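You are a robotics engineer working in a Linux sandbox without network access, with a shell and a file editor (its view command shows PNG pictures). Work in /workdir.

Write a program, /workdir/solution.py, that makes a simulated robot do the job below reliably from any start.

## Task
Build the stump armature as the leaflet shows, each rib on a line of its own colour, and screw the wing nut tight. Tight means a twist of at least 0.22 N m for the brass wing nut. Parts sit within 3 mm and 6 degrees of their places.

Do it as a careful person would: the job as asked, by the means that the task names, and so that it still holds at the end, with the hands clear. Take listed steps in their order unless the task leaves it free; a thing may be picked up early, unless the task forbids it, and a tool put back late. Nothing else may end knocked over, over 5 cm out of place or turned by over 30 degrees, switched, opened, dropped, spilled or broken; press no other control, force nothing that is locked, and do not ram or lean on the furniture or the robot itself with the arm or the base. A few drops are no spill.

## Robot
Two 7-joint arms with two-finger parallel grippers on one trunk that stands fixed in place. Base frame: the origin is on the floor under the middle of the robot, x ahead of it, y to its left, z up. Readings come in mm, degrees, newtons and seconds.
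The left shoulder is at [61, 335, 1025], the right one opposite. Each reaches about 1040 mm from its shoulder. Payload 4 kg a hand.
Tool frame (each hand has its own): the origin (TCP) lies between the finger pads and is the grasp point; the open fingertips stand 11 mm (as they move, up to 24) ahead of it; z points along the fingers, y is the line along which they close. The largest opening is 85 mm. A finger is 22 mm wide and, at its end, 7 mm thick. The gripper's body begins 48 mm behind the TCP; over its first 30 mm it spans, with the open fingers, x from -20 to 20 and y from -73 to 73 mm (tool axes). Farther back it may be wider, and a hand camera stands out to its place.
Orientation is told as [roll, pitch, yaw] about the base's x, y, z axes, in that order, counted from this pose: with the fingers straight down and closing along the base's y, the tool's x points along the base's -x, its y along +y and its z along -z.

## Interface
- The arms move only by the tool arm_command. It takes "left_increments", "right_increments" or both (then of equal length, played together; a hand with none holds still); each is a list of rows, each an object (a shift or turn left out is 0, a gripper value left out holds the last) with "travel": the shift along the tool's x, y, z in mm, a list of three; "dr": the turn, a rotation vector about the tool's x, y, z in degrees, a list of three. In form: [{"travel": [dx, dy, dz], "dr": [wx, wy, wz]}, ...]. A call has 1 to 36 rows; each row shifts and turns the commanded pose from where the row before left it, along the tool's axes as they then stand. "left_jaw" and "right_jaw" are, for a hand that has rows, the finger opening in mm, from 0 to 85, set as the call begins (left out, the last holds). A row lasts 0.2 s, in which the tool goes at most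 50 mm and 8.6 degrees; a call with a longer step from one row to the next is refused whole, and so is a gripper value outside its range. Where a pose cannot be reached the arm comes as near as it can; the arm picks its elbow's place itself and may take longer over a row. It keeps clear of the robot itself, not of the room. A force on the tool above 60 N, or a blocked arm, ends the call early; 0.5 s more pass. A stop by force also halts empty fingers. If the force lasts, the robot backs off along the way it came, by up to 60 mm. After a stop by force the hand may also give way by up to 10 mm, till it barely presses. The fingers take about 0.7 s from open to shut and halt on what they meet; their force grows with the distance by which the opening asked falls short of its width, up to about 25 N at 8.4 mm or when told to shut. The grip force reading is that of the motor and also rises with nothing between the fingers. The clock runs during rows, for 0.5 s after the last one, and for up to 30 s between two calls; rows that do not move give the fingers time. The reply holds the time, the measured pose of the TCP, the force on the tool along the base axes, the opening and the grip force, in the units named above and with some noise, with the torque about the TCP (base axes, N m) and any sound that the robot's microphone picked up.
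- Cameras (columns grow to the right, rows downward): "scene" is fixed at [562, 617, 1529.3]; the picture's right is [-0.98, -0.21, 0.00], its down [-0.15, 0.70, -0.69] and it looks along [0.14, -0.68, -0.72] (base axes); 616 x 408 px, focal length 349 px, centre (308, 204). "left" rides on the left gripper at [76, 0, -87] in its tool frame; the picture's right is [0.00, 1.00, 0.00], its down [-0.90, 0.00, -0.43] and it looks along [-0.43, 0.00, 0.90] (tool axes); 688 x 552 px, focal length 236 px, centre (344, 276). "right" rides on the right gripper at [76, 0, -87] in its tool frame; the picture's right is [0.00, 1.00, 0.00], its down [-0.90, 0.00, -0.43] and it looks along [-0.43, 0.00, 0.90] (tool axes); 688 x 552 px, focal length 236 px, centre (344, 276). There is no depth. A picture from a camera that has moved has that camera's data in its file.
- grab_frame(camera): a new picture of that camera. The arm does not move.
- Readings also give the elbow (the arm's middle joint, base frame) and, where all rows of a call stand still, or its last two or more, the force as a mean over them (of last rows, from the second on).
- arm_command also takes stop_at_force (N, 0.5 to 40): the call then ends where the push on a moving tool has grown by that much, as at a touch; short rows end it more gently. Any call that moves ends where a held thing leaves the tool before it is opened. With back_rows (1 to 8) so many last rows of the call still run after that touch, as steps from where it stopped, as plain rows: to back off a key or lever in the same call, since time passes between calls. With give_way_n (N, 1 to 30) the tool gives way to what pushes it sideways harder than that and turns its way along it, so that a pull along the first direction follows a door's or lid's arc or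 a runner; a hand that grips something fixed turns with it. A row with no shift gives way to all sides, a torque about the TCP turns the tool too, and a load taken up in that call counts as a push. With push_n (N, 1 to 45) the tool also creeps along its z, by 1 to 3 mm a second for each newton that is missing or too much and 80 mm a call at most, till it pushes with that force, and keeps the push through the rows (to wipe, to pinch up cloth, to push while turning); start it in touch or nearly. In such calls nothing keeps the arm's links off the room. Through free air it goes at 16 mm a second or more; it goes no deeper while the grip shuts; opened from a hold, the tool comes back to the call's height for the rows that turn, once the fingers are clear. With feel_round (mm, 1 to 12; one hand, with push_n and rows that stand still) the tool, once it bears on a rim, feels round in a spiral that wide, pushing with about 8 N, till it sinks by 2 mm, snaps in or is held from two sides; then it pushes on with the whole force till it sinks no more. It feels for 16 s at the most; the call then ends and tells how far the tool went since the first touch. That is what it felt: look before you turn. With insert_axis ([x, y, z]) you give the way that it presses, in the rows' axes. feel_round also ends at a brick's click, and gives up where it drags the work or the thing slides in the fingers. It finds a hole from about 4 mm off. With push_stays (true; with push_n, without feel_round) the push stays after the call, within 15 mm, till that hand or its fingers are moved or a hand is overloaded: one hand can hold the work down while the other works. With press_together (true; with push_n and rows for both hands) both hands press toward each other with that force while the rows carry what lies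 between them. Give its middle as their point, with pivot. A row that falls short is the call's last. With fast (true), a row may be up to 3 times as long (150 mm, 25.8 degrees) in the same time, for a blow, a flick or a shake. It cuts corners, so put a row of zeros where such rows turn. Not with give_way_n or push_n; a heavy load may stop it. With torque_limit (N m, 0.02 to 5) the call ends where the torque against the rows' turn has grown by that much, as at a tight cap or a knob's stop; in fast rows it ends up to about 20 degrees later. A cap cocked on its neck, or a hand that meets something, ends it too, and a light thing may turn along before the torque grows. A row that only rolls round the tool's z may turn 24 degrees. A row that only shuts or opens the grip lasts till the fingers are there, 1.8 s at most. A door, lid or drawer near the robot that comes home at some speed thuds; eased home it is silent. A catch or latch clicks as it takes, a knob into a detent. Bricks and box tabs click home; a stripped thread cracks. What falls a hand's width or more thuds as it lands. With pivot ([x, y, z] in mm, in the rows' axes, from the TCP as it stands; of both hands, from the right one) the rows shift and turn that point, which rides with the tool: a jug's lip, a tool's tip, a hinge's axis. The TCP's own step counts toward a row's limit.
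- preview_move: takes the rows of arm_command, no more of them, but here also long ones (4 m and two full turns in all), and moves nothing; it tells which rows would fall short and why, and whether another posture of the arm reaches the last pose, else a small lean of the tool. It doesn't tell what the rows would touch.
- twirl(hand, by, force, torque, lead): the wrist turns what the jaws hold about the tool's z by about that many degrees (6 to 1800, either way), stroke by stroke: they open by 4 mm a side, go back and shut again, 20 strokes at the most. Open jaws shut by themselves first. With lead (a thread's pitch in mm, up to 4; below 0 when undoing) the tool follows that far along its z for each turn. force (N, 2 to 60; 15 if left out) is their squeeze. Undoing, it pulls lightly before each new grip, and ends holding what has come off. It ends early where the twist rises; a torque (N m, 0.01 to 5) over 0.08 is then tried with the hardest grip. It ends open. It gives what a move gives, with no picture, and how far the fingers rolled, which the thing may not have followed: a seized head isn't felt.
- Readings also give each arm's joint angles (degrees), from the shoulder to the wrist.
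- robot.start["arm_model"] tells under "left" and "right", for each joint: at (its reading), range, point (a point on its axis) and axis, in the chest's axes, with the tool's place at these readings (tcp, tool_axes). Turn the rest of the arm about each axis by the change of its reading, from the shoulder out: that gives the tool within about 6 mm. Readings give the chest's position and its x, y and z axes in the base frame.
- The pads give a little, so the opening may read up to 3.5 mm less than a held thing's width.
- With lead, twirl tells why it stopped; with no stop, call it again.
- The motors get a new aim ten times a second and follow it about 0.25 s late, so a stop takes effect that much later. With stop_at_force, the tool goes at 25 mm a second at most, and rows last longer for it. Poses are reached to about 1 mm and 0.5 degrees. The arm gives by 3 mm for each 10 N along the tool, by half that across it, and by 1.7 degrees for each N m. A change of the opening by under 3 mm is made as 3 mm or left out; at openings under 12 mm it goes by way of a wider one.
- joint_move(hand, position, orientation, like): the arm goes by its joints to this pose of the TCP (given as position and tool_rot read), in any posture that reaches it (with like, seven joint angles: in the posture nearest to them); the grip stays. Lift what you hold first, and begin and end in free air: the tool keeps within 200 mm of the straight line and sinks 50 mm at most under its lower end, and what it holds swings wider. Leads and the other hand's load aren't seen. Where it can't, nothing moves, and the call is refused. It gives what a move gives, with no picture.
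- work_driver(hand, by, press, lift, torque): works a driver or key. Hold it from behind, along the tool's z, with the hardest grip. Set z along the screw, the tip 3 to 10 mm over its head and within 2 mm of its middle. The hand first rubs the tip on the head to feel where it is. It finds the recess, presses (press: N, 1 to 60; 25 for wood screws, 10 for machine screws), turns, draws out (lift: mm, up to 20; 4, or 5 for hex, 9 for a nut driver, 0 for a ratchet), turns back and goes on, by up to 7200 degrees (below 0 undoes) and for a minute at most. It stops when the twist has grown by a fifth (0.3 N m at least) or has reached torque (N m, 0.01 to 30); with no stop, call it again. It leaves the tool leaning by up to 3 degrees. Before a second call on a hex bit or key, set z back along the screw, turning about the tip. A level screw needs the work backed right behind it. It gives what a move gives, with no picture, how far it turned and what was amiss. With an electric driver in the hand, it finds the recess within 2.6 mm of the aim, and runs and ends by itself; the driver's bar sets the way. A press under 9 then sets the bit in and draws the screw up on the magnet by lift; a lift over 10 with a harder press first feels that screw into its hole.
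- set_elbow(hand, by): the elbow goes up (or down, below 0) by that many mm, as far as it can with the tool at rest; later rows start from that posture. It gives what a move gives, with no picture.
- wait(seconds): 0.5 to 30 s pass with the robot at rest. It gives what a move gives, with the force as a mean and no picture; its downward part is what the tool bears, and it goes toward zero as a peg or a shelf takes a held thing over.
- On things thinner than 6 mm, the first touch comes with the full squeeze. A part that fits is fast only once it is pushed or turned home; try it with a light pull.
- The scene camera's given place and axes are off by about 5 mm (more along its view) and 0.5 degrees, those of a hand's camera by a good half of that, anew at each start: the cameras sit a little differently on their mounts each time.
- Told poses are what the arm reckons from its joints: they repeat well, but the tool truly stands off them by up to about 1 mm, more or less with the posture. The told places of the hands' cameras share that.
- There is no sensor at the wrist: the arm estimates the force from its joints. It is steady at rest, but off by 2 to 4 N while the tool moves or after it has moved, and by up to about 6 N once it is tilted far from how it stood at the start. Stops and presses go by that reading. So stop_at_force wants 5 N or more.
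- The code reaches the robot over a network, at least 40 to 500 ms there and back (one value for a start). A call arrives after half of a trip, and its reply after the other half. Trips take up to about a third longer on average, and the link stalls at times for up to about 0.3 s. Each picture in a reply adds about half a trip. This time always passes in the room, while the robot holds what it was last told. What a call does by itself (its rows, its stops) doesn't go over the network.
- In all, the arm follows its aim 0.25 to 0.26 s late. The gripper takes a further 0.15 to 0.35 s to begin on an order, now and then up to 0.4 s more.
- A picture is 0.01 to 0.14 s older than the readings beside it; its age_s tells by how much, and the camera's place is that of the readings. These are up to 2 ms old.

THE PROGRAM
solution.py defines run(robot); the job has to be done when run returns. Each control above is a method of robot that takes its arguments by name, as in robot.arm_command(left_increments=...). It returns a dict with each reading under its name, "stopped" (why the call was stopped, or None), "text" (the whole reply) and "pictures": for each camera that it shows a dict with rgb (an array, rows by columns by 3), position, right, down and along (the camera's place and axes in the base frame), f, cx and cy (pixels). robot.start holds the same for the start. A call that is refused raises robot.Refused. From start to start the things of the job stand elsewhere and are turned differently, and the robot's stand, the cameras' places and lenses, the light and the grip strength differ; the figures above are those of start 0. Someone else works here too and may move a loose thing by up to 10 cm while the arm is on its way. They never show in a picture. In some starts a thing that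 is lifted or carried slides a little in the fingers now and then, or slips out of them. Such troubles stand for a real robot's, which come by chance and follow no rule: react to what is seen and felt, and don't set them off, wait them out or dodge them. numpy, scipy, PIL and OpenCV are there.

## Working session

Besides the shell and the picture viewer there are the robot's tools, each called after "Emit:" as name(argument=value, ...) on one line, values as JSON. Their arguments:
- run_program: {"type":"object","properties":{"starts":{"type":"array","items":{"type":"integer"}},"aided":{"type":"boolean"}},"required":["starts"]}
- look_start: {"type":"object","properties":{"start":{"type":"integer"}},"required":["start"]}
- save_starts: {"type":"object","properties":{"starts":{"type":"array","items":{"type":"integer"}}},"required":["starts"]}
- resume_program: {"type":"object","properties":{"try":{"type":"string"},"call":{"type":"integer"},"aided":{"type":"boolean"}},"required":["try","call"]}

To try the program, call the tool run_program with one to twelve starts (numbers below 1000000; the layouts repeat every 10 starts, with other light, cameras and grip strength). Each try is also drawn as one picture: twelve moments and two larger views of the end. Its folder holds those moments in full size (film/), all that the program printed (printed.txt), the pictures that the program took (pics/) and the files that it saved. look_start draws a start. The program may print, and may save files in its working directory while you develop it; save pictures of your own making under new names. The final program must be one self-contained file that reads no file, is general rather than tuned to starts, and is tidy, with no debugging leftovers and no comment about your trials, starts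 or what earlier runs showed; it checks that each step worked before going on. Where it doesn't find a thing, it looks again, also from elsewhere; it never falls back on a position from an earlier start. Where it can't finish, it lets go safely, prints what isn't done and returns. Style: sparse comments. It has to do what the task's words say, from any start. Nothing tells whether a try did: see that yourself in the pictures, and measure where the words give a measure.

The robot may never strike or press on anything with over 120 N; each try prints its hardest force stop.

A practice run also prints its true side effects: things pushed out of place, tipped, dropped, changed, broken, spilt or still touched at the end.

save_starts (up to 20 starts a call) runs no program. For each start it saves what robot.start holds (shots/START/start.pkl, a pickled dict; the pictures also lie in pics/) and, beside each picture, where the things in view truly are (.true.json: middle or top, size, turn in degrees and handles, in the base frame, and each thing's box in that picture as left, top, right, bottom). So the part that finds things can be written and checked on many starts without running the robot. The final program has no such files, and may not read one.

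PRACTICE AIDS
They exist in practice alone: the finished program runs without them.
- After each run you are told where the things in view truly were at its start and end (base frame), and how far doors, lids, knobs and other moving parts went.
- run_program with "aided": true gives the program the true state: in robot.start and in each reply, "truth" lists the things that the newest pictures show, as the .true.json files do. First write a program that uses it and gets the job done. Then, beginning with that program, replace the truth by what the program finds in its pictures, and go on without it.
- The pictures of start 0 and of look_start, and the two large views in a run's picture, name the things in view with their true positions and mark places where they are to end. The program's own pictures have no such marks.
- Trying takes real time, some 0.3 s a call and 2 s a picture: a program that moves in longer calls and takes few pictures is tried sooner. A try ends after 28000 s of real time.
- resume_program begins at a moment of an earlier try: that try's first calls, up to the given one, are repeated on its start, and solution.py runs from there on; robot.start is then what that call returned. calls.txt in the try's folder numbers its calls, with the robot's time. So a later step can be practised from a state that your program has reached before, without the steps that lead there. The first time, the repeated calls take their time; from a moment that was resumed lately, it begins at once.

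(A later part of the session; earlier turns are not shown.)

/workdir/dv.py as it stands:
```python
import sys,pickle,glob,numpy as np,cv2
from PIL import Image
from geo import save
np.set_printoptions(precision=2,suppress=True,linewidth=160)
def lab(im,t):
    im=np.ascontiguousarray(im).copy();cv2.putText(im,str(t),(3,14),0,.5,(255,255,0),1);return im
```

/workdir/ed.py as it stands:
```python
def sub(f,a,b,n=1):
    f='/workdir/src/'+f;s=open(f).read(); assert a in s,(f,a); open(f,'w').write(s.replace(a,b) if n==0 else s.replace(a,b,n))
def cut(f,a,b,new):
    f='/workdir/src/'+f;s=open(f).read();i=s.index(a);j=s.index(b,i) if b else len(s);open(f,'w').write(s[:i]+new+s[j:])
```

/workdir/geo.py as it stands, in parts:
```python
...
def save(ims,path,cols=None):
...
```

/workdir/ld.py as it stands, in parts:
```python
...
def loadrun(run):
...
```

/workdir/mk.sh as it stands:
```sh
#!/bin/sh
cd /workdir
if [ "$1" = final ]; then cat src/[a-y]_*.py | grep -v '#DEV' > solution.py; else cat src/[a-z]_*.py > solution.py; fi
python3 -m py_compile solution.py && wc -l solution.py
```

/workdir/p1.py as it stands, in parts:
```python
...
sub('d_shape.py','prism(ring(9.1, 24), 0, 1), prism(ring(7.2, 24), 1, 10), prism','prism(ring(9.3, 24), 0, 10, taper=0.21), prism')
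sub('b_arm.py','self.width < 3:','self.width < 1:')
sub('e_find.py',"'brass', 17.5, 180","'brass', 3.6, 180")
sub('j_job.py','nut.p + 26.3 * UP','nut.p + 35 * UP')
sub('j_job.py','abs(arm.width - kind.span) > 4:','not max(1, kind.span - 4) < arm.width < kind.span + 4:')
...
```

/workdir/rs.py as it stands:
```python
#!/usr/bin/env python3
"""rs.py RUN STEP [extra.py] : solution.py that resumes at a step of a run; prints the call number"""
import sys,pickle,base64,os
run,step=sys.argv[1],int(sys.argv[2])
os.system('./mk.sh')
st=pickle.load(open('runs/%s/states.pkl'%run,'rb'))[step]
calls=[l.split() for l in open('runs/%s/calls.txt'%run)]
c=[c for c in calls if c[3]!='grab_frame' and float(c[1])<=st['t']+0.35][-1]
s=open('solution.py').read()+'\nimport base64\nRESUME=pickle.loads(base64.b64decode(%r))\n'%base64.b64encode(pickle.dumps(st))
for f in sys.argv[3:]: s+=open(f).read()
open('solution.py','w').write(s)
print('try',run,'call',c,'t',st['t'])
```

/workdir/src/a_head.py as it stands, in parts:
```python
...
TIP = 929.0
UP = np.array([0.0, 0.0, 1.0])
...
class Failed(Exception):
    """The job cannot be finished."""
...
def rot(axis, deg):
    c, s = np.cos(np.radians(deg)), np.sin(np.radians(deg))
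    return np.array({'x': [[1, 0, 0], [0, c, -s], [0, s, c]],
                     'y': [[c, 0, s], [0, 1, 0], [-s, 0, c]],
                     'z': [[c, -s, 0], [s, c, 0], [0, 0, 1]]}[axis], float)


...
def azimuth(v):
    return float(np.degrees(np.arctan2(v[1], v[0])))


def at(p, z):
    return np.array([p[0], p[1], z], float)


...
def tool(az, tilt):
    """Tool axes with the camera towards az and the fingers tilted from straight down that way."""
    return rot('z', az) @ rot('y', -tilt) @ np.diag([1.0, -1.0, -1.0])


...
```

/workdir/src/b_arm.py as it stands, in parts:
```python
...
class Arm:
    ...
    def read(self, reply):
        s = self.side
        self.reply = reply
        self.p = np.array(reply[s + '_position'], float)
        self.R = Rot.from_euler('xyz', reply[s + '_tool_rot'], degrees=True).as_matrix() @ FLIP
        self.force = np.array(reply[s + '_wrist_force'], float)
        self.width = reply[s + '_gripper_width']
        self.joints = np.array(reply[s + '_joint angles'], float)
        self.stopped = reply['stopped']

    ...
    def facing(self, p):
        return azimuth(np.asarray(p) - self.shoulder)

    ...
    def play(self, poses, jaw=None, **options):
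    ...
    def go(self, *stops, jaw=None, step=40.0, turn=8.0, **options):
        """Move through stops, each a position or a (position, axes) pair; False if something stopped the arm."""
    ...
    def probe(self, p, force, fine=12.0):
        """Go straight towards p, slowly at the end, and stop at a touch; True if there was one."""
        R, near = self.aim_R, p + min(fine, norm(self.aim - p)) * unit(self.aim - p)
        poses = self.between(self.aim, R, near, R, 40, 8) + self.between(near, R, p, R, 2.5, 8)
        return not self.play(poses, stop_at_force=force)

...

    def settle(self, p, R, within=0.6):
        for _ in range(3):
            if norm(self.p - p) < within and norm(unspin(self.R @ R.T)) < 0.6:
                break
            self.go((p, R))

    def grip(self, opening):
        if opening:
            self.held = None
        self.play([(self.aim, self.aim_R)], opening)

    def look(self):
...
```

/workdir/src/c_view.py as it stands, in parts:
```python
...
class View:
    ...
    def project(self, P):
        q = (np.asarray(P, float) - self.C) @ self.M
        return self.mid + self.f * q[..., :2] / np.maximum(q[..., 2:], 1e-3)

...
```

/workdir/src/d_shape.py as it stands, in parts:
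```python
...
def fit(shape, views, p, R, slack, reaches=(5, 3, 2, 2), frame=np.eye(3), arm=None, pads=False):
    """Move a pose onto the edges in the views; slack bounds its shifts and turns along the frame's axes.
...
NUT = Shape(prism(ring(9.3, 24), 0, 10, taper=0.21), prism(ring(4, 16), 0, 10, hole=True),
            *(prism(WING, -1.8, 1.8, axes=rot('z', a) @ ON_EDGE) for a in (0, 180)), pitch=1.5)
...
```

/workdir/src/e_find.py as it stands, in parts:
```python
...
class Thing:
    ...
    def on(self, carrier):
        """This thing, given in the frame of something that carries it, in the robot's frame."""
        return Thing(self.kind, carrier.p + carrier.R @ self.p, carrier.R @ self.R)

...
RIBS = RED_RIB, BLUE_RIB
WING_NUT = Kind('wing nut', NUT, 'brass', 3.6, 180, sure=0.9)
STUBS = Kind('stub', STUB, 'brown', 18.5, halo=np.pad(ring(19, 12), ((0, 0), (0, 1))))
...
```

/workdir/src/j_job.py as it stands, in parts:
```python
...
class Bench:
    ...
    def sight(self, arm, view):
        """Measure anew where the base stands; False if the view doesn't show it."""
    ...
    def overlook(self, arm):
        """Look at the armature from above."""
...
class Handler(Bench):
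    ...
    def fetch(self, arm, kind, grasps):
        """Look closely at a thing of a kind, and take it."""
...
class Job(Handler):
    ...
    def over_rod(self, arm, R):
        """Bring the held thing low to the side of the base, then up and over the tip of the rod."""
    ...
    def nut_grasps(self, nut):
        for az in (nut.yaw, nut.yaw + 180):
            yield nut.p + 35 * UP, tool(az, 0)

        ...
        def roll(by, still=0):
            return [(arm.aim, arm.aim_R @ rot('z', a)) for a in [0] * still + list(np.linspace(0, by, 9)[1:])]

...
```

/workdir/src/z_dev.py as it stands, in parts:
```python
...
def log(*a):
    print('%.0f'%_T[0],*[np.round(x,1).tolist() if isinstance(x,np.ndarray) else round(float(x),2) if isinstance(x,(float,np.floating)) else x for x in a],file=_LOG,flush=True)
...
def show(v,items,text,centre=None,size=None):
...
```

View /workdir/runs/012_start0/fits0.jpg

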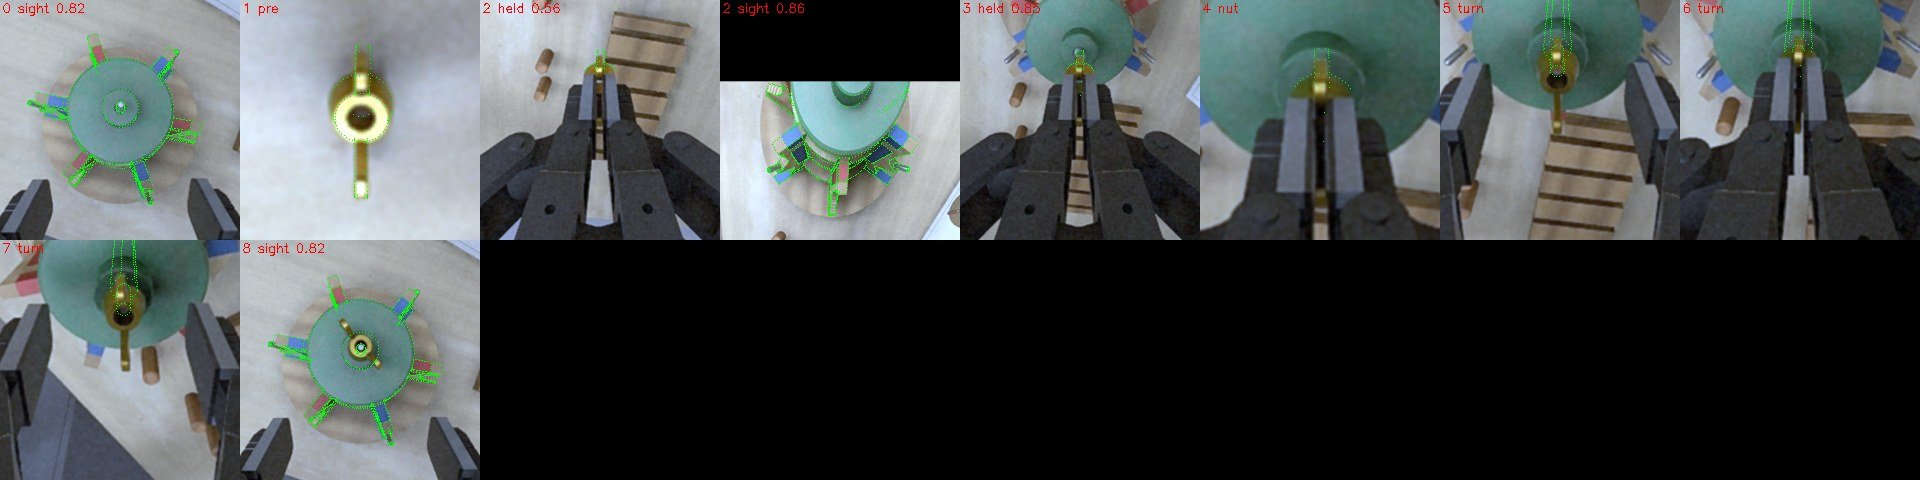

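```bash
cd /workdir; cat > p2.py <<'EOF'
from ed import *
sub('b_arm.py','''    def settle(''','''    def roll(self, by, step=12.0, jaw=None, rest=0, **options):
        turns = np.linspace(0, by, int(np.ceil(abs(by) / step)) + 1)[1:]
        return self.play([(self.aim, self.aim_R @ rot('z', a)) for a in [*turns] + [by] * rest], jaw, **options)

    def settle(''')
sub('b_arm.py',"        self.width = reply[s + '_gripper_width']","        self.twist = reply[s + '_torque'][2]\n        self.width = reply[s + '_gripper_width']")
EOF
python3 p2.py; cat > exp1.py <<'EOF'
def nuth(self,arm,yaw):
    v=arm.look()
    p,R,met=max((fit(NUT,[v],at(self.base.p,z),rot('z',yaw+a),[1,1,20,0,0,30]) for z in (917,921,925) for a in (-15,0,15)),key=lambda f:f[2])
    log('NUT',p-self.base.p,azimuth(R[:,0]),met);show(v,[(NUT,p,R)],'nut',size=70)
    self.sight(arm,v)
def screw_on(self):
    arm=self.right
    self.fetch(arm, WING_NUT, self.nut_grasps)
    az = arm.facing(self.base.p)+100
    self.in_hand=lambda *a:0
    self.over_rod(arm, tool(az, 0))
    arm.probe(arm.aim - 16 * UP, 5)
    log('nut down', arm.held.on(arm).p - self.base.p)
    arm.roll(180)
    arm.probe(arm.aim+8*UP,6)
    arm.grip(52)
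    for stroke in range(30):
        c=at(self.base.p,TIP+23.3)
        arm.go((c,arm.aim_R@rot('z',-5)),jaw=52) if stroke==0 else None
        if stroke%4==0: nuth(self,arm,azimuth(arm.R[:,0])+38*(stroke>0))
        arm.roll(-200,22,jaw=52)
        if not arm.roll(200+25*(stroke==0),12,jaw=23,torque_limit=0.3): break
    for k in range(8):
        arm.roll(2.5,1.25,rest=2)
        if k%2: nuth(self,arm,azimuth(arm.R[:,0])+38)
        log('width',arm.width,arm.twist,arm.reply['text'].split('chest axes')[1][70:])
    arm.grip(52)
    nuth(self,arm,azimuth(arm.R[:,0])+38)
    arm.go(arm.aim+30*UP)
    self.overlook(arm)
    raise Failed('end')
Job.screw_on=screw_on
EOF
./rs.py 011_start0 13 exp1.py
```

```text
1148 solution.py
try 011_start0 call ['267', '576.5', 's', 'arm_command'] t 576.5
```

Emit:
resume_program(try="011_start0", call=267)

```text
start 0: the program ran to its end; ended at 628 s after 29 calls; force stops 0; side effects: none; picture: runs/013_start0/film.png
truly, at the start (base frame, mm): armature base middle [673.0, -114.0, 834.0], turned -81.0 degrees; large slotted disc middle [610.0, 103.0, 752.0], turned -88.0 degrees; spacer tube middle [706.0, 210.0, 750.0], turned -76.0 degrees; small slotted disc middle [607.0, 262.0, 752.0], turned -55.0 degrees; spacer tube middle [719.0, 265.0, 750.0], turned -106.0 degrees; small slotted disc middle [780.0, 89.0, 752.0], turned -32.0 degrees; spacer tube middle [667.0, 358.0, 750.0], turned -82.0 degrees; red root rib middle [754.0, -302.0, 811.0], turned -1.0 degrees; blue branch rib middle [749.0, -440.0, 811.0], turned -1.0 degrees; red root rib middle [753.0, -348.0, 811.0], turned -1.0 degrees; blue branch rib middle [749.0, -486.0, 811.0], turned -1.0 degrees; red root rib middle [753.0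, -394.0, 811.0], turned -1.0 degrees; blue branch rib middle [748.0, -532.0, 811.0], turned -1.0 degrees; branch stub middle [601.0, -273.0, 762.0], turned -105.0 degrees; branch stub middle [608.0, -363.0, 762.0], turned -89.0 degrees; branch stub middle [608.0, -412.0, 762.0], turned -96.0 degrees
truly, at the end (base frame, mm): armature base middle [673.0, -113.0, 834.0], turned -81.0 degrees; large slotted disc middle [673.0, -113.0, 796.0], turned -140.0 degrees; small slotted disc middle [673.0, -113.0, 884.0], turned -140.0 degrees; small slotted disc middle [673.0, -113.0, 840.0], turned -80.0 degrees; red root rib middle [614.0, -91.0, 829.0], turned 160.0 degrees; blue branch rib middle [663.0, -51.0, 830.0], turned 99.0 degrees; red root rib middle [722.0, -73.0, 829.0], turned 39.0 degrees; blue branch rib middle [627.0, -151.0, 829.0], turned -140.0 degrees; red root rib middle [684.0, -176.0, 829.0], turned -81.0 degrees; blue branch rib middle [729.0, -134.0, 829.0], turned -21.0 degrees; branch stub middle [601.0, -273.0, 762.0], turned -105.0 degrees; branch stub middle [608.0, -363.0, 762.0], turned -89.0 degrees; branch stub middle [608.0, -412.0, 762.0], turned -96.0 degrees; crown ring middle [673.0, -113.0, 903.0], turned -121.0 degrees; brass wing nut middle [572.0, -352.0, 747.0], turned -61.0 degrees; rib rack middle [750.0, -417.0, 751.0], turned -91.0 degrees
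Again: the wing nut slipped out
Again: the wing nut has been moved
Not done: no wing nut was found
```

```bash
cd /workdir; cut -c1-215 runs/013_start0/log.txt | tail -n +14 | sed "s/{'torque_limit': 0.3}//; s/r play //"
```

```text
604    [673.4, -262.1, 984.5] err [-112.6, -96.9, -154.4] [-0.3, -0.4, -122.5] F [0.5, -0.9, 1.8] T 0.01 w 0.0 [-4, 40, 0, 92, 1, 48, 0]  stopped in row 4 (right hand): the held thing left the tool; the comma
604 AGAIN the wing nut slipped out
606    [560.0, -340.0, 1000.0] err [-0.6, -0.2, 0.4] [0.1, 0.0, 0.1] F [0.9, -1.0, -1.7] T -0.05 w 84.8 [-3, 21, -2, 90, 0, 59, 1]   
606 spot wing nut [568.8, -339.4, 740.0] 139.87 0.22 0.57
606 spot wing nut [579.6, -360.6, 740.0] -17.99 0.17 0.61
606 spot wing nut [566.3, -354.1, 740.0] -179.22 0.16 0.61
609    [680.0, -410.0, 1000.0] err [0.5, -0.3, -0.7] [-0.1, 0.3, -0.0] F [0.6, 0.3, 0.8] T 0.01 w 84.8 [-10, 32, -2, 75, -2, 54, 10]   
609 spot wing nut [568.5, -337.9, 740.0] 76.26 0.2 0.47
609 spot wing nut [568.1, -355.4, 740.0] 178.26 0.18 0.59
612    [620.0, -150.0, 1000.0] err [-0.5, -0.2, -0.1] [-0.2, 0.1, -0.3] F [0.6, -1.9, -0.5] T 0.11 w 84.8 [26, 25, 4, 89, 11, 44, -29]   
612 spot wing nut [569.0, -355.3, 740.0] 164.9 0.26 0.71
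612 fetch wing nut [569.0, -355.3, 740.0] -15.1 17.86
616    [569.0, -355.3, 975.0] err [0.6, 0.6, -0.7] [0.3, -0.3, 0.3] F [1.2, -1.6, 0.4] T 0.11 w 50.0 [0, 30, 5, 79, -3, 70, -10]   
618    [569.0, -355.3, 835.0] err [1.0, -0.1, 0.0] [0.2, -0.1, -0.2] F [0.9, -1.9, 1.5] T 0.05 w 50.0 [-1, 40, 4, 90, -4, 50, -9]   
618 spot wing nut [579.3, -360.1, 740.0] 149.94 0.2 0.57
618 spot wing nut [564.6, -351.0, 740.0] 168.97 0.16 0.48
618 AGAIN the wing nut has been moved
621    [560.0, -340.0, 1000.0] err [-0.4, 0.2, 0.0] [-0.3, -0.0, 0.2] F [0.8, -0.6, -1.5] T 0.05 w 84.8 [-1, 21, 1, 90, 0, 59, 2]   
621 spot wing nut [569.0, -339.1, 740.0] 128.47 0.23 0.56
621 spot wing nut [570.5, -357.1, 740.0] 173.34 0.19 0.56
624    [680.0, -410.0, 1000.0] err [0.8, -0.1, -0.8] [-0.0, 0.2, 0.1] F [1.4, 0.4, 1.0] T 0.03 w 84.8 [-9, 32, 0, 75, -4, 54, 11]   
624 spot wing nut [568.4, -339.2, 740.0] 88.16 0.21 0.54
624 spot wing nut [567.6, -354.0, 740.0] 159.54 0.16 0.59
627    [620.0, -150.0, 1000.0] err [0.3, 1.0, -0.2] [-0.0, -0.2, -0.3] F [1.6, -1.7, 1.3] T 0.17 w 84.8 [27, 25, 6, 89, 10, 43, -28]   
627 spot wing nut [568.8, -355.3, 740.0] 169.68 0.22 0.61
```

Emit:
resume_program(try="011_start0", call=267)

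```text
start 0: the program ran to its end; ended at 766 s after 67 calls; force stops 0; side effects: none; picture: runs/014_start0/film.png
truly, at the start (base frame, mm): armature base middle [673.0, -114.0, 834.0], turned -81.0 degrees; large slotted disc middle [610.0, 103.0, 752.0], turned -88.0 degrees; spacer tube middle [706.0, 210.0, 750.0], turned -76.0 degrees; small slotted disc middle [607.0, 262.0, 752.0], turned -55.0 degrees; spacer tube middle [719.0, 265.0, 750.0], turned -106.0 degrees; small slotted disc middle [780.0, 89.0, 752.0], turned -32.0 degrees; spacer tube middle [667.0, 358.0, 750.0], turned -82.0 degrees; red root rib middle [754.0, -302.0, 811.0], turned -1.0 degrees; blue branch rib middle [749.0, -440.0, 811.0], turned -1.0 degrees; red root rib middle [753.0, -348.0, 811.0], turned -1.0 degrees; blue branch rib middle [749.0, -486.0, 811.0], turned -1.0 degrees; red root rib middle [753.0, -394.0, 811.0], turned -1.0 degrees; blue branch rib middle [748.0, -532.0, 811.0], turned -1.0 degrees; branch stub middle [601.0, -273.0, 762.0], turned -105.0 degrees; branch stub middle [608.0, -363.0, 762.0], turned -89.0 degrees; branch stub middle [608.0, -412.0, 762.0], turned -96.0 degrees
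truly, at the end (base frame, mm): armature base middle [673.0, -113.0, 834.0], turned -81.0 degrees; large slotted disc middle [673.0, -113.0, 796.0], turned -141.0 degrees; small slotted disc middle [673.0, -113.0, 884.0], turned -141.0 degrees; small slotted disc middle [673.0, -113.0, 840.0], turned -81.0 degrees; red root rib middle [614.0, -91.0, 829.0], turned 160.0 degrees; blue branch rib middle [664.0, -52.0, 830.0], turned 99.0 degrees; red root rib middle [722.0, -73.0, 829.0], turned 39.0 degrees; blue branch rib middle [627.0, -151.0, 829.0], turned -140.0 degrees; red root rib middle [683.0, -176.0, 829.0], turned -81.0 degrees; blue branch rib middle [729.0, -134.0, 829.0], turned -21.0 degrees; branch stub middle [601.0, -273.0, 762.0], turned -105.0 degrees; branch stub middle [608.0, -363.0, 762.0], turned -89.0 degrees; branch stub middle [608.0, -412.0, 762.0], turned -96.0 degrees; crown ring middle [673.0, -113.0, 903.0], turned -121.0 degrees; brass wing nut middle [673.0, -113.0, 929.0], turned 52.0 degrees; rib rack middle [750.0, -417.0, 751.0], turned -91.0 degrees
Not done: end
```

```bash
cd /workdir; cut -c1-215 runs/014_start0/log.txt | tail -n +14 | sed "s/{'torque_limit': 0.3}//; s/r play //" | awk 'NR<14 || /NUT|sight|width|stopped/ || NR>52'; grep -h -B3 'left the tool' runs/*/log.txt | cut -c1-200
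```

```text
609    [673.8, -262.5, 984.1] err [-0.2, -0.4, -0.6] [-0.1, 0.0, -0.2] F [2.1, -0.6, -0.6] T 0.05 w 3.6 [-5, 50, -32, 47, 24, 88, 102]   
609 sight [673.3, -112.7, 764.3] [-0.5, -0.3, 0.1] -0.24 0.86
612    [673.4, -112.8, 984.1] err [0.5, -0.8, -0.8] [-0.3, -0.1, 0.1] F [1.4, -1.8, 0.2] T 0.03 w 3.6 [12, 56, -29, 33, 24, 95, 92]   
614    [673.4, -112.8, 969.1] err [-0.1, -0.3, 0.4] [-0.2, -0.1, 0.1] F [0.7, -1.7, 0.6] T -0.02 w 3.6 [12, 56, -29, 36, 24, 92, 91]   
615    [673.3, -113.0, 953.3] err [-0.4, 0.1, 9.5] [-0.1, 0.0, 0.1] F [1.0, -2.2, 0.8] T 0.16 w 3.6 [11, 56, -29, 37, 24, 91, 91] {'stop_at_force': 5} stopped in row 4 (right hand): the force on the tool chan
615 nut down [-0.5, -0.2, 163.4]
619    [672.9, -112.9, 962.8] err [0.5, -0.6, -0.7] [0.3, -0.3, -0.4] F [2.3, -4.2, -1.0] T 0.13 w 3.6 [20, 53, 3, 39, -2, 88, -79]   
621    [672.9, -112.9, 970.8] err [0.5, -0.6, -8.6] [0.3, -0.3, -0.2] F [1.1, -3.7, 0.7] T 0.1 w 3.6 [20, 53, 3, 39, -2, 88, -79] {'stop_at_force': 6} stopped in row 5 (right hand): the force on the tool chan
623    [673.4, -113.5, 962.2] err [-0.1, 0.8, 0.5] [-0.1, 0.3, -0.0] F [2.3, -1.9, 2.2] T 0.0 w 52.0 [20, 53, 3, 38, -2, 89, -79]   
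624    [673.3, -112.7, 952.3] err [-0.0, 0.4, 0.2] [0.0, 0.4, 0.1] F [1.8, -0.8, 0.9] T 0.03 w 52.0 [20, 53, 2, 40, -2, 87, -74]   
624 NUT [0.5, 0.3, 160.6] -60.21 0.9
624 sight [674.1, -113.0, 764.2] [0.8, -0.3, -0.1] -0.04 0.85
630    [673.3, -112.5, 952.4] err [-0.4, -0.1, -0.6] [-0.1, 0.1, 0.0] F [-0.3, -1.1, 1.1] T 0.04 w 52.0 [7, 59, -49, 39, 40, 92, 110]   
663 NUT [-0.1, -0.0, 159.3] -40.64 0.88
663 sight [674.0, -112.9, 763.9] [-0.2, 0.1, -0.3] 0.01 0.81
701 NUT [-0.0, -0.0, 156.6] -38.81 0.88
701 sight [674.0, -113.2, 763.9] [-0.0, -0.2, -0.0] -0.01 0.81
737    [673.3, -112.5, 952.4] err [0.4, 0.4, 0.0] [-0.3, -0.2, 111.1] F [1.5, -2.0, 1.1] T 0.08 w 18.8 [7, 59, -48, 39, 39, 92, -4]  stopped in row 9 (right hand): the torque grew by the 
738 width 23.6 0.02 
740 NUT [-0.2, 0.5, 154.6] 65.97 0.89
740 sight [674.0, -112.6, 764.2] [0.0, 0.5, 0.4] 0.22 0.8
740 width 23.6 0.07 
744 width 26.8 0.04 
746 NUT [-0.1, 0.0, 154.5] 62.17 0.89
746 sight [674.0, -113.0, 763.9] [-0.0, -0.4, -0.3] 0.12 0.82
746 width 27.2 0.15 
749    [673.7, -112.1, 952.4] err [0.3, 0.4, -0.1] [-0.0, -0.1, -0.0] F [0.6, -0.5, 1.6] T -0.09 w 26.8 [7, 58, -45, 39, 37, 92, -16]   
749 width 26.8 -0.09 
752    [673.7, -112.1, 952.4] err [0.3, 0.3, -0.1] [-0.0, -0.1, 0.1] F [1.1, -1.2, 1.6] T 0.02 w 32.4 [8, 58, -45, 39, 37, 91, -18]   
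752 NUT [-0.1, 0.3, 154.5] 56.78 0.83
752 sight [674.0, -113.0, 763.8] [0.0, 0.1, -0.1] -0.04 0.81
752 width 32.4 0.02 
756    [673.7, -112.1, 952.4] err [0.2, 0.2, -0.1] [-0.0, -0.1, -0.4] F [1.4, -1.9, 0.8] T 0.08 w 27.2 [8, 58, -44, 39, 36, 91, -21]   
756 width 27.2 0.08 
758    [673.7, -112.1, 952.4] err [0.3, 0.4, 0.0] [0.2, 0.0, 0.5] F [2.6, -2.5, 2.3] T -0.04 w 24.4 [8, 58, -44, 39, 36, 91, -22]   
758 NUT [-0.1, 0.3, 154.7] 52.92 0.87
758 sight [674.0, -112.9, 763.8] [0.0, 0.1, -0.0] -0.09 0.82
758 width 24.4 -0.04 
761    [673.7, -112.1, 952.4] err [-0.1, 0.3, 0.0] [0.1, 0.0, -0.5] F [1.1, -1.7, 0.9] T 0.09 w 51.6 [8, 58, -44, 39, 36, 91, -23]   
761 NUT [-0.0, 0.3, 155.1] 52.09 0.84
761 sight [674.1, -112.9, 764.0] [0.1, 0.0, 0.2] 0.01 0.82
763    [673.7, -112.1, 982.4] err [-0.2, 0.5, -0.8] [0.1, 0.1, -0.5] F [0.2, -3.5, 0.8] T 0.03 w 51.6 [9, 58, -43, 34, 36, 96, -21]   
765    [620.4, -131.9, 985.0] err [0.2, -0.2, 0.2] [0.1, -0.2, -0.3] F [0.4, -1.9, -0.2] T 0.06 w 70.8 [-12, 35, -51, 90, 42, 47, -32]   
765 sight [673.8, -112.3, 764.0] [-0.3, 0.6, 0.1] -0.13 0.8
80    l play [756.0, 345.8, 765.0] err [-0.4, 0.2, 0.1] [0.1, 0.1, -0.1] F [5.5, 1.3, 3.5] w 22.8 [-1, 58, 2, 106, 4, -39, -3]   
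81    l play [756.0, 345.8, 795.0] err [0.2, -0.2, -0.5] [0.1, 0.1, -0.1] F [4.7, 0.3, 0.7] w 22.8 [-1, 54, 2, 107, 5, -36, -3]   
81 held [-0.2, 0.1, -0.8] [0.1, -0.2, 0.1] 0.96 axis [0.2, -0.1, 57.3]
84    l play [756.1, 345.7, 974.7] err [-0.5, 0.7, -34.4] [0.0, 0.2, -0.1] F [3.5, 1.8, 2.2] w 0.0 [-3, 36, 0, 106, 6, -16, -4]  stopped in row 5 (left hand): the held thing left the tool; the command
--
267    l play [595.3, 255.7, 802.5] err [-0.1, -0.4, -0.3] [0.1, 0.1, 0.3] F [0.9, 0.8, 1.1] w 38.4 [36, 51, 2, 116, -78, -50, 14]   
269    l play [595.3, 255.7, 772.5] err [-0.2, 0.3, -0.2] [0.1, 0.1, 0.1] F [1.7, 0.0, 1.9] w 38.4 [36, 56, 3, 116, -75, -50, 10] {'stop_at_force': 8}  
271    l play [595.3, 255.7, 772.5] err [-0.2, 0.2, 0.2] [-0.4, -0.0, 0.2] F [1.2, 0.2, 2.1] w 24.8 [35, 56, 3, 116, -75, -50, 9]   
272    l play [664.5, 46.6, 981.7] err [-53.9, 160.5, -154.1] [0.2, -0.1, 66.4] F [0.9, 0.3, 0.9] w 0.0 [33, 46, 2, 123, -53, -48, 9]  stopped in row 5 (left hand): the held thing left the tool; the c
--
380    r play [745.2, -464.4, 887.0] err [0.3, -0.5, -0.3] [-0.4, -0.1, -0.2] F [1.6, 0.8, -1.0] w 21.6 [-9, 52, 8, 54, -10, 62, 18]   
382    r play [745.2, -464.4, 857.0] err [-0.3, 0.2, -0.3] [-0.2, 0.0, -0.1] F [0.7, 1.1, -0.5] w 21.6 [-9, 54, 8, 57, -10, 58, 18] {'stop_at_force': 8}  
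384    r play [745.2, -464.4, 857.0] err [-0.3, 0.2, 0.1] [0.4, -0.2, -0.1] F [0.4, 1.3, -0.4] w 8.8 [-10, 54, 7, 57, -10, 58, 18]   
387    r play [649.0, -4.5, 920.7] err [26.1, -221.2, 0.8] [-0.0, 0.3, -154.9] F [0.3, 1.3, -1.7] w 0.0 [28, 50, 32, 57, -13, 75, -77]  stopped in row 12 (right hand): the held thing left the tool; th
--
599    r play [547.5, -369.8, 805.0] err [-0.3, -0.4, -0.9] [-0.3, 0.2, 0.1] F [0.7, -2.1, 0.5] T 0.01 w 16.4 [-3, 41, 3, 96, -2, 43, -10]   
601    r play [547.5, -369.8, 775.0] err [0.2, -0.6, 0.5] [-0.2, -0.0, 0.1] F [1.2, -1.5, 0.8] T 0.1 w 16.4 [-3, 44, 3, 97, -3, 39, -9] {'stop_at_force': 8}  
602    r play [547.5, -369.8, 775.0] err [0.1, -0.6, 0.5] [-0.2, -0.0, 0.1] F [1.2, -1.4, 0.7] T 0.09 w 3.6 [-3, 44, 3, 97, -3, 39, -9]   
604    r play [673.4, -262.1, 984.5] err [-112.6, -96.9, -154.4] [-0.3, -0.4, -122.5] F [0.5, -0.9, 1.8] T 0.01 w 0.0 [-4, 40, 0, 92, 1, 48, 0]  stopped in row 4 (right hand): the held thing left the 
```

```bash
cd /workdir; sed -n '26,52p' runs/014_start0/log.txt | cut -c1-150 | grep play | awk 'NR%2==0' | sed "s/r play //"; cat > t18.py <<'EOF'
from ld import *
import sys
L=loadrun(sys.argv[1]);t0,t1=map(float,sys.argv[2:4])
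ims=[]
for i in range(len(L)):
    v=L[i]
    if t0<v.t<t1:
        c=v.p+10*v.R[:,2]
        uv=v.project(c);half=70;x0,y0=np.round(uv-half).astype(int);sc=480/(2*half)
        M=np.array([[sc,0,-x0*sc],[0,sc,-y0*sc]])
        im=cv2.warpAffine(v.raw,M,(480,480),flags=cv2.INTER_CUBIC)
        cv2.putText(im,'%d t%.0f w%.1f'%(i,v.t,v.width),(2,14),0,.5,(255,0,0),1);ims.append(im)
while len(ims)%4: ims.append(ims[0]*0)
from PIL import Image
Image.fromarray(np.vstack([np.hstack(ims[i:i+4]) for i in range(0,len(ims),4)])).save('v/nut.jpg',quality=90)
print(len(ims))
EOF
python3 t18.py 014_start0 620 762
```

```text
635    [673.3, -112.5, 952.4] err [-0.6, 0.3, 0.5] [-0.1, 0.1, 0.1] F [-0.3, -2.9, 1.6] T 0.1 w 23.2 [16, 54, -11, 39, 9, 88, -103] {'torque_li
644    [673.3, -112.5, 952.4] err [-0.9, 0.3, -0.3] [0.0, 0.0, -0.3] F [2.2, -4.2, -0.4] T 0.0 w 23.6 [15, 54, -15, 40, 12, 87, -105] {'torque_
653    [673.3, -112.5, 952.4] err [-0.2, -1.0, -0.1] [-0.1, 0.0, 0.3] F [0.3, -0.6, 0.4] T -0.02 w 22.8 [15, 54, -16, 40, 13, 88, -105] {'torqu
663    [673.3, -112.5, 952.4] err [-0.7, 0.6, 0.0] [-0.1, 0.0, 0.1] F [-1.9, -3.0, -1.2] T -0.05 w 23.2 [14, 54, -19, 40, 15, 88, -106] {'torqu
673    [673.3, -112.5, 952.4] err [-0.8, 0.3, -0.5] [0.0, 0.1, 0.0] F [0.5, -2.8, 2.2] T 0.15 w 23.6 [13, 55, -21, 40, 17, 88, -107] {'torque_l
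682    [673.3, -112.5, 952.4] err [-0.9, 0.9, -0.3] [0.0, 0.0, 0.3] F [1.4, -1.7, 0.2] T -0.01 w 23.6 [13, 55, -22, 39, 18, 88, -107] {'torque_
692    [673.3, -112.5, 952.4] err [-0.5, -0.6, -0.2] [-0.1, -0.1, 0.6] F [1.9, -0.1, 1.4] T 0.06 w 22.8 [12, 55, -26, 40, 22, 88, -108] {'torqu
701    [673.3, -112.5, 952.4] err [-0.4, -0.6, -0.5] [-0.1, 0.1, 0.5] F [1.6, -2.6, 0.6] T -0.02 w 23.2 [12, 55, -27, 39, 22, 89, -108] {'torqu
712    [673.3, -112.5, 952.4] err [-0.9, 1.0, -0.2] [-0.1, 0.1, 0.5] F [0.6, -2.6, 1.0] T 0.01 w 23.2 [11, 56, -31, 39, 25, 89, -109] {'torque_
721    [673.3, -112.5, 952.4] err [-1.0, 0.2, -0.2] [-0.2, 0.1, 0.7] F [1.7, -2.1, 2.8] T 0.05 w 23.6 [11, 56, -31, 39, 26, 89, -109] {'torque_
729    [673.3, -112.5, 952.4] err [-0.8, 0.2, -0.4] [-0.2, 0.2, 0.9] F [-1.6, -4.0, 0.5] T 0.06 w 24.0 [11, 56, -29, 39, 24, 89, -108] {'torque
8
```

View /workdir/v/nut.jpg

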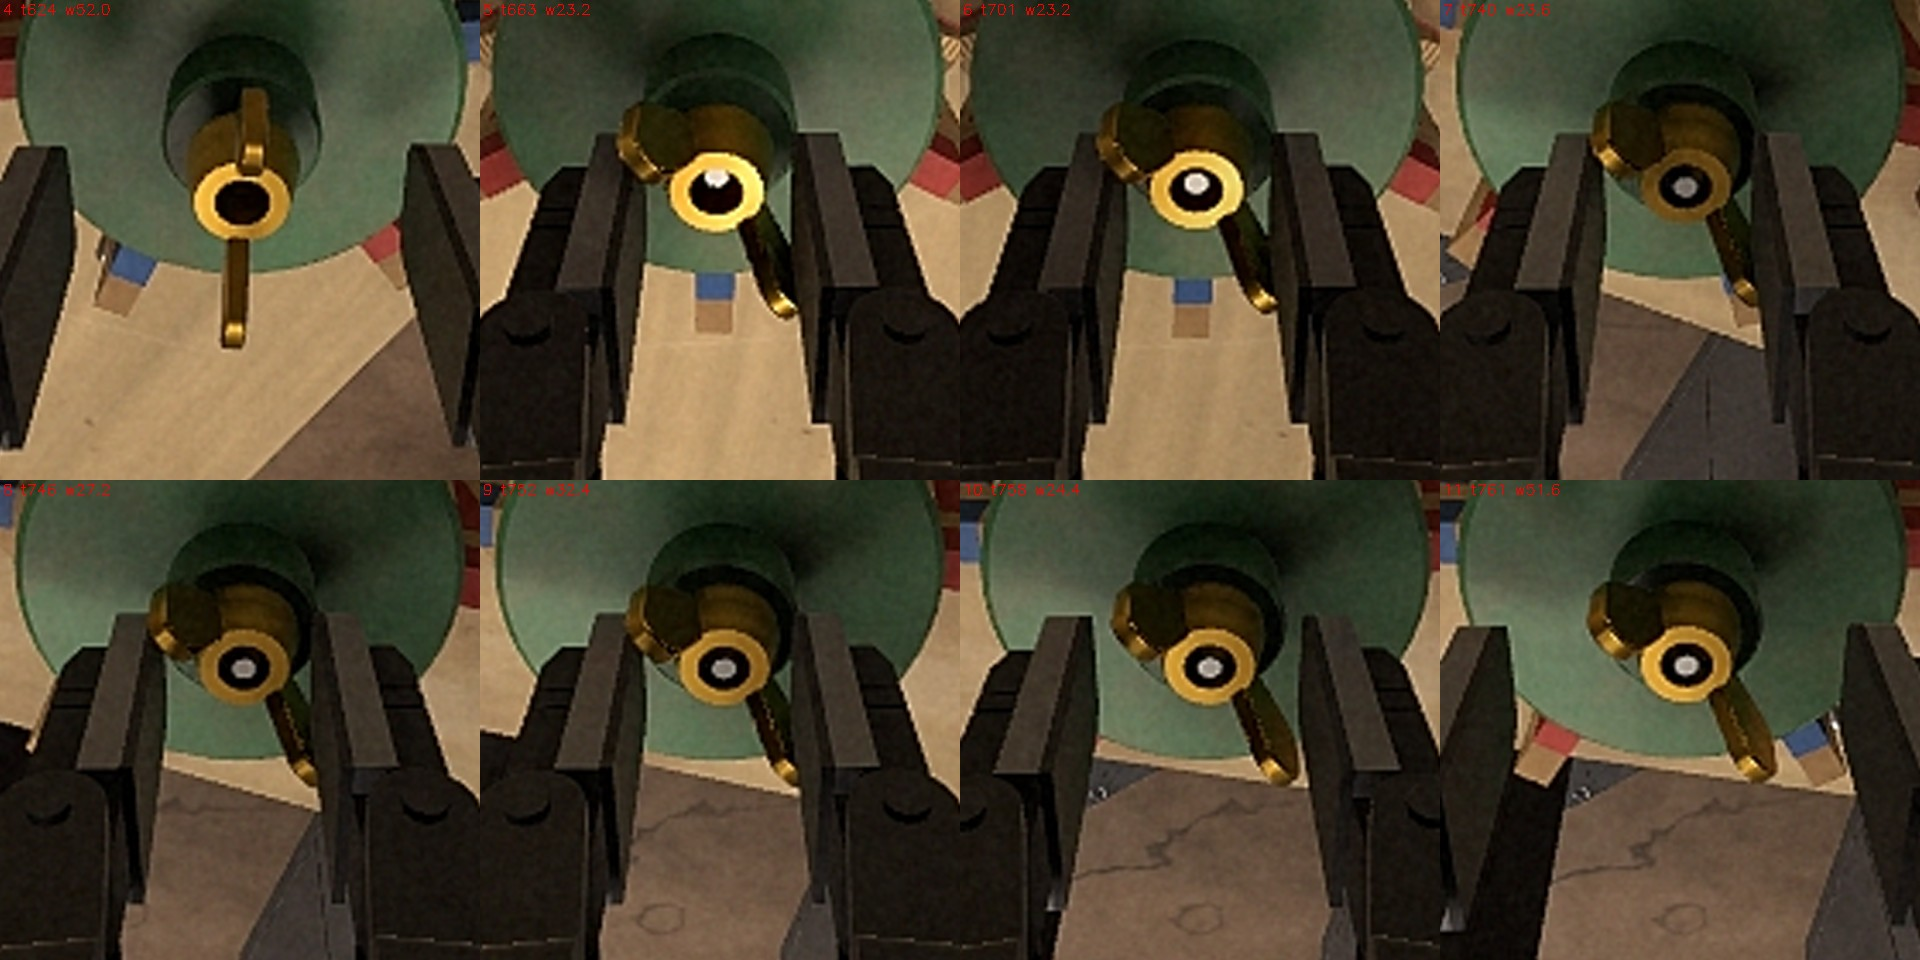

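```bash
cd /workdir; python3 - <<'EOF'
s=open('exp1.py').read()
i=s.index("    for stroke in range(30):");j=s.index("    arm.grip(52)\n    nuth")
s=s[:i]+'''    for stroke in range(30):
        arm.go(at(self.base.p,TIP+23.3-min(8,.6*stroke)),jaw=52)
        arm.roll(-180,22)
        arm.grip(0)
        if not arm.roll(180,9,torque_limit=0.3): break
        arm.grip(52)
    for k in range(10):
        arm.roll(3,1.5,rest=2)
        nuth(self,arm,azimuth(arm.R[:,0])+28)
        log('width',arm.width,arm.twist,arm.reply['right_finger_force'],arm.reply['text'].split('chest axes')[1][70:])
'''+s[j:]
open('exp1.py','w').write(s)
EOF
./rs.py 011_start0 13 exp1.py
```

```text
1148 solution.py
try 011_start0 call ['267', '576.5', 's', 'arm_command'] t 576.5
```

Emit:
resume_program(try="011_start0", call=267)

```text
start 0: the program ran to its end; ended at 662 s after 44 calls; force stops 0; side effects: none; picture: runs/015_start0/film.png
truly, at the start (base frame, mm): armature base middle [673.0, -114.0, 834.0], turned -81.0 degrees; large slotted disc middle [610.0, 103.0, 752.0], turned -88.0 degrees; spacer tube middle [706.0, 210.0, 750.0], turned -76.0 degrees; small slotted disc middle [607.0, 262.0, 752.0], turned -55.0 degrees; spacer tube middle [719.0, 265.0, 750.0], turned -106.0 degrees; small slotted disc middle [780.0, 89.0, 752.0], turned -32.0 degrees; spacer tube middle [667.0, 358.0, 750.0], turned -82.0 degrees; red root rib middle [754.0, -302.0, 811.0], turned -1.0 degrees; blue branch rib middle [749.0, -440.0, 811.0], turned -1.0 degrees; red root rib middle [753.0, -348.0, 811.0], turned -1.0 degrees; blue branch rib middle [749.0, -486.0, 811.0], turned -1.0 degrees; red root rib middle [753.0, -394.0, 811.0], turned -1.0 degrees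; blue branch rib middle [748.0, -532.0, 811.0], turned -1.0 degrees; branch stub middle [601.0, -273.0, 762.0], turned -105.0 degrees; branch stub middle [608.0, -363.0, 762.0], turned -89.0 degrees; branch stub middle [608.0, -412.0, 762.0], turned -96.0 degrees
truly, at the end (base frame, mm): armature base middle [673.0, -113.0, 834.0], turned -81.0 degrees; large slotted disc middle [673.0, -113.0, 796.0], turned -140.0 degrees; small slotted disc middle [673.0, -113.0, 884.0], turned -140.0 degrees; small slotted disc middle [673.0, -113.0, 840.0], turned -80.0 degrees; red root rib middle [614.0, -91.0, 829.0], turned 160.0 degrees; blue branch rib middle [663.0, -51.0, 830.0], turned 99.0 degrees; red root rib middle [722.0, -73.0, 829.0], turned 39.0 degrees; blue branch rib middle [627.0, -151.0, 829.0], turned -140.0 degrees; red root rib middle [684.0, -176.0, 829.0], turned -81.0 degrees; blue branch rib middle [729.0, -134.0, 829.0], turned -21.0 degrees; branch stub middle [545.0, -252.0, 749.0], turned -103.0 degrees; branch stub middle [608.0, -363.0, 762.0], turned -89.0 degrees; branch stub middle [608.0, -412.0, 762.0], turned -96.0 degrees; crown ring middle [673.0, -113.0, 903.0], turned -121.0 degrees; brass wing nut middle [583.0, -277.0, 747.0], turned 152.0 degrees; rib rack middle [750.0, -417.0, 751.0], turned -91.0 degrees
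Again: the wing nut slipped out
Again: the wing nut has been moved
Again: the wing nut was not gripped
Again: the wing nut was not gripped
Again: the wing nut was not gripped
Not done: a step kept failing
```

```bash
cd /workdir; cut -c1-215 runs/015_start0/log.txt | tail -n +14 | grep -E 'torque_limit|NUT|sight|width|stopped' | sed "s/{'torque_limit': 0.3}//; s/r play //"
```

```text
608    [674.1, -263.1, 984.1] err [-0.3, -0.4, 0.5] [-0.2, -0.1, -0.3] F [-0.3, -1.8, 0.4] T 0.03 w 0.0 [-5, 49, -32, 47, 24, 88, 102]  stopped in row 24 (right hand): the held thing left the tool; the comman
632    [571.9, -272.6, 775.0] err [0.7, 0.4, 6.9] [0.1, -0.1, -0.0] F [1.1, -1.6, 3.1] T 0.01 w 16.8 [5, 46, -2, 91, 2, 43, -30] {'stop_at_force': 8} stopped in row 1 (right hand): the force on the tool chang
647    [583.4, -268.7, 775.0] err [0.1, 0.3, 5.0] [0.1, 0.0, -0.3] F [-0.5, -1.7, 1.9] T 0.15 w 16.4 [7, 47, 2, 89, -2, 45, -42] {'stop_at_force': 8} stopped in row 1 (right hand): the force on the tool chang
659    [572.3, -272.8, 775.0] err [1.1, -0.7, 6.5] [0.1, -0.3, -0.1] F [0.7, -2.9, 1.1] T 0.05 w 16.0 [5, 46, -1, 91, 1, 43, -28] {'stop_at_force': 8} stopped in row 1 (right hand): the force on the tool chan
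```

```bash
cd /workdir; cat > p3.py <<'EOF'
from ed import *
sub('e_find.py',"'brass', 3.6, 180","'brass', 42.5, 180")
sub('j_job.py','''(nut.yaw, nut.yaw + 180):
            yield nut.p + 35 * UP''','''(nut.yaw - 90, nut.yaw + 90):
            yield nut.p + 25 * UP''')
s=open('exp1.py').read()
s=s.replace("    self.in_hand=lambda *a:0\n","").replace("    arm.grip(52)\n    for stroke","    arm.grip(56)\n    for stroke").replace("arm.roll(-180,22)","arm.roll(-180 if stroke else -90,22)").replace("arm.roll(180,9,torque","arm.roll(180 if stroke else 90,9,torque")
open('exp1.py','w').write(s)
EOF
python3 p3.py; ./rs.py 011_start0 13 exp1.py
```

```text
1148 solution.py
try 011_start0 call ['267', '576.5', 's', 'arm_command'] t 576.5
```

Emit:
resume_program(try="011_start0", call=267)

```text
start 0: the program ran to its end; ended at 839 s after 107 calls; force stops 0; side effects: none; picture: runs/016_start0/film.png
truly, at the start (base frame, mm): armature base middle [673.0, -114.0, 834.0], turned -81.0 degrees; large slotted disc middle [610.0, 103.0, 752.0], turned -88.0 degrees; spacer tube middle [706.0, 210.0, 750.0], turned -76.0 degrees; small slotted disc middle [607.0, 262.0, 752.0], turned -55.0 degrees; spacer tube middle [719.0, 265.0, 750.0], turned -106.0 degrees; small slotted disc middle [780.0, 89.0, 752.0], turned -32.0 degrees; spacer tube middle [667.0, 358.0, 750.0], turned -82.0 degrees; red root rib middle [754.0, -302.0, 811.0], turned -1.0 degrees; blue branch rib middle [749.0, -440.0, 811.0], turned -1.0 degrees; red root rib middle [753.0, -348.0, 811.0], turned -1.0 degrees; blue branch rib middle [749.0, -486.0, 811.0], turned -1.0 degrees; red root rib middle [753.0, -394.0, 811.0], turned -1.0 degrees; blue branch rib middle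 [748.0, -532.0, 811.0], turned -1.0 degrees; branch stub middle [601.0, -273.0, 762.0], turned -105.0 degrees; branch stub middle [608.0, -363.0, 762.0], turned -89.0 degrees; branch stub middle [608.0, -412.0, 762.0], turned -96.0 degrees
truly, at the end (base frame, mm): armature base middle [673.0, -113.0, 834.0], turned -81.0 degrees; large slotted disc middle [673.0, -113.0, 796.0], turned -141.0 degrees; small slotted disc middle [673.0, -113.0, 884.0], turned -142.0 degrees; small slotted disc middle [673.0, -113.0, 840.0], turned -81.0 degrees; red root rib middle [614.0, -91.0, 829.0], turned 160.0 degrees; blue branch rib middle [664.0, -52.0, 829.0], turned 99.0 degrees; red root rib middle [722.0, -73.0, 829.0], turned 39.0 degrees; blue branch rib middle [627.0, -151.0, 829.0], turned -140.0 degrees; red root rib middle [683.0, -176.0, 829.0], turned -81.0 degrees; blue branch rib middle [729.0, -134.0, 829.0], turned -21.0 degrees; branch stub middle [601.0, -273.0, 762.0], turned -105.0 degrees; branch stub middle [608.0, -363.0, 762.0], turned -89.0 degrees; branch stub middle [608.0, -412.0, 762.0], turned -96.0 degrees; crown ring middle [673.0, -113.0, 903.0], turned -122.0 degrees; brass wing nut middle [673.0, -113.0, 929.0], turned -32.0 degrees; rib rack middle [750.0, -417.0, 751.0], turned -91.0 degrees
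Not done: end
```

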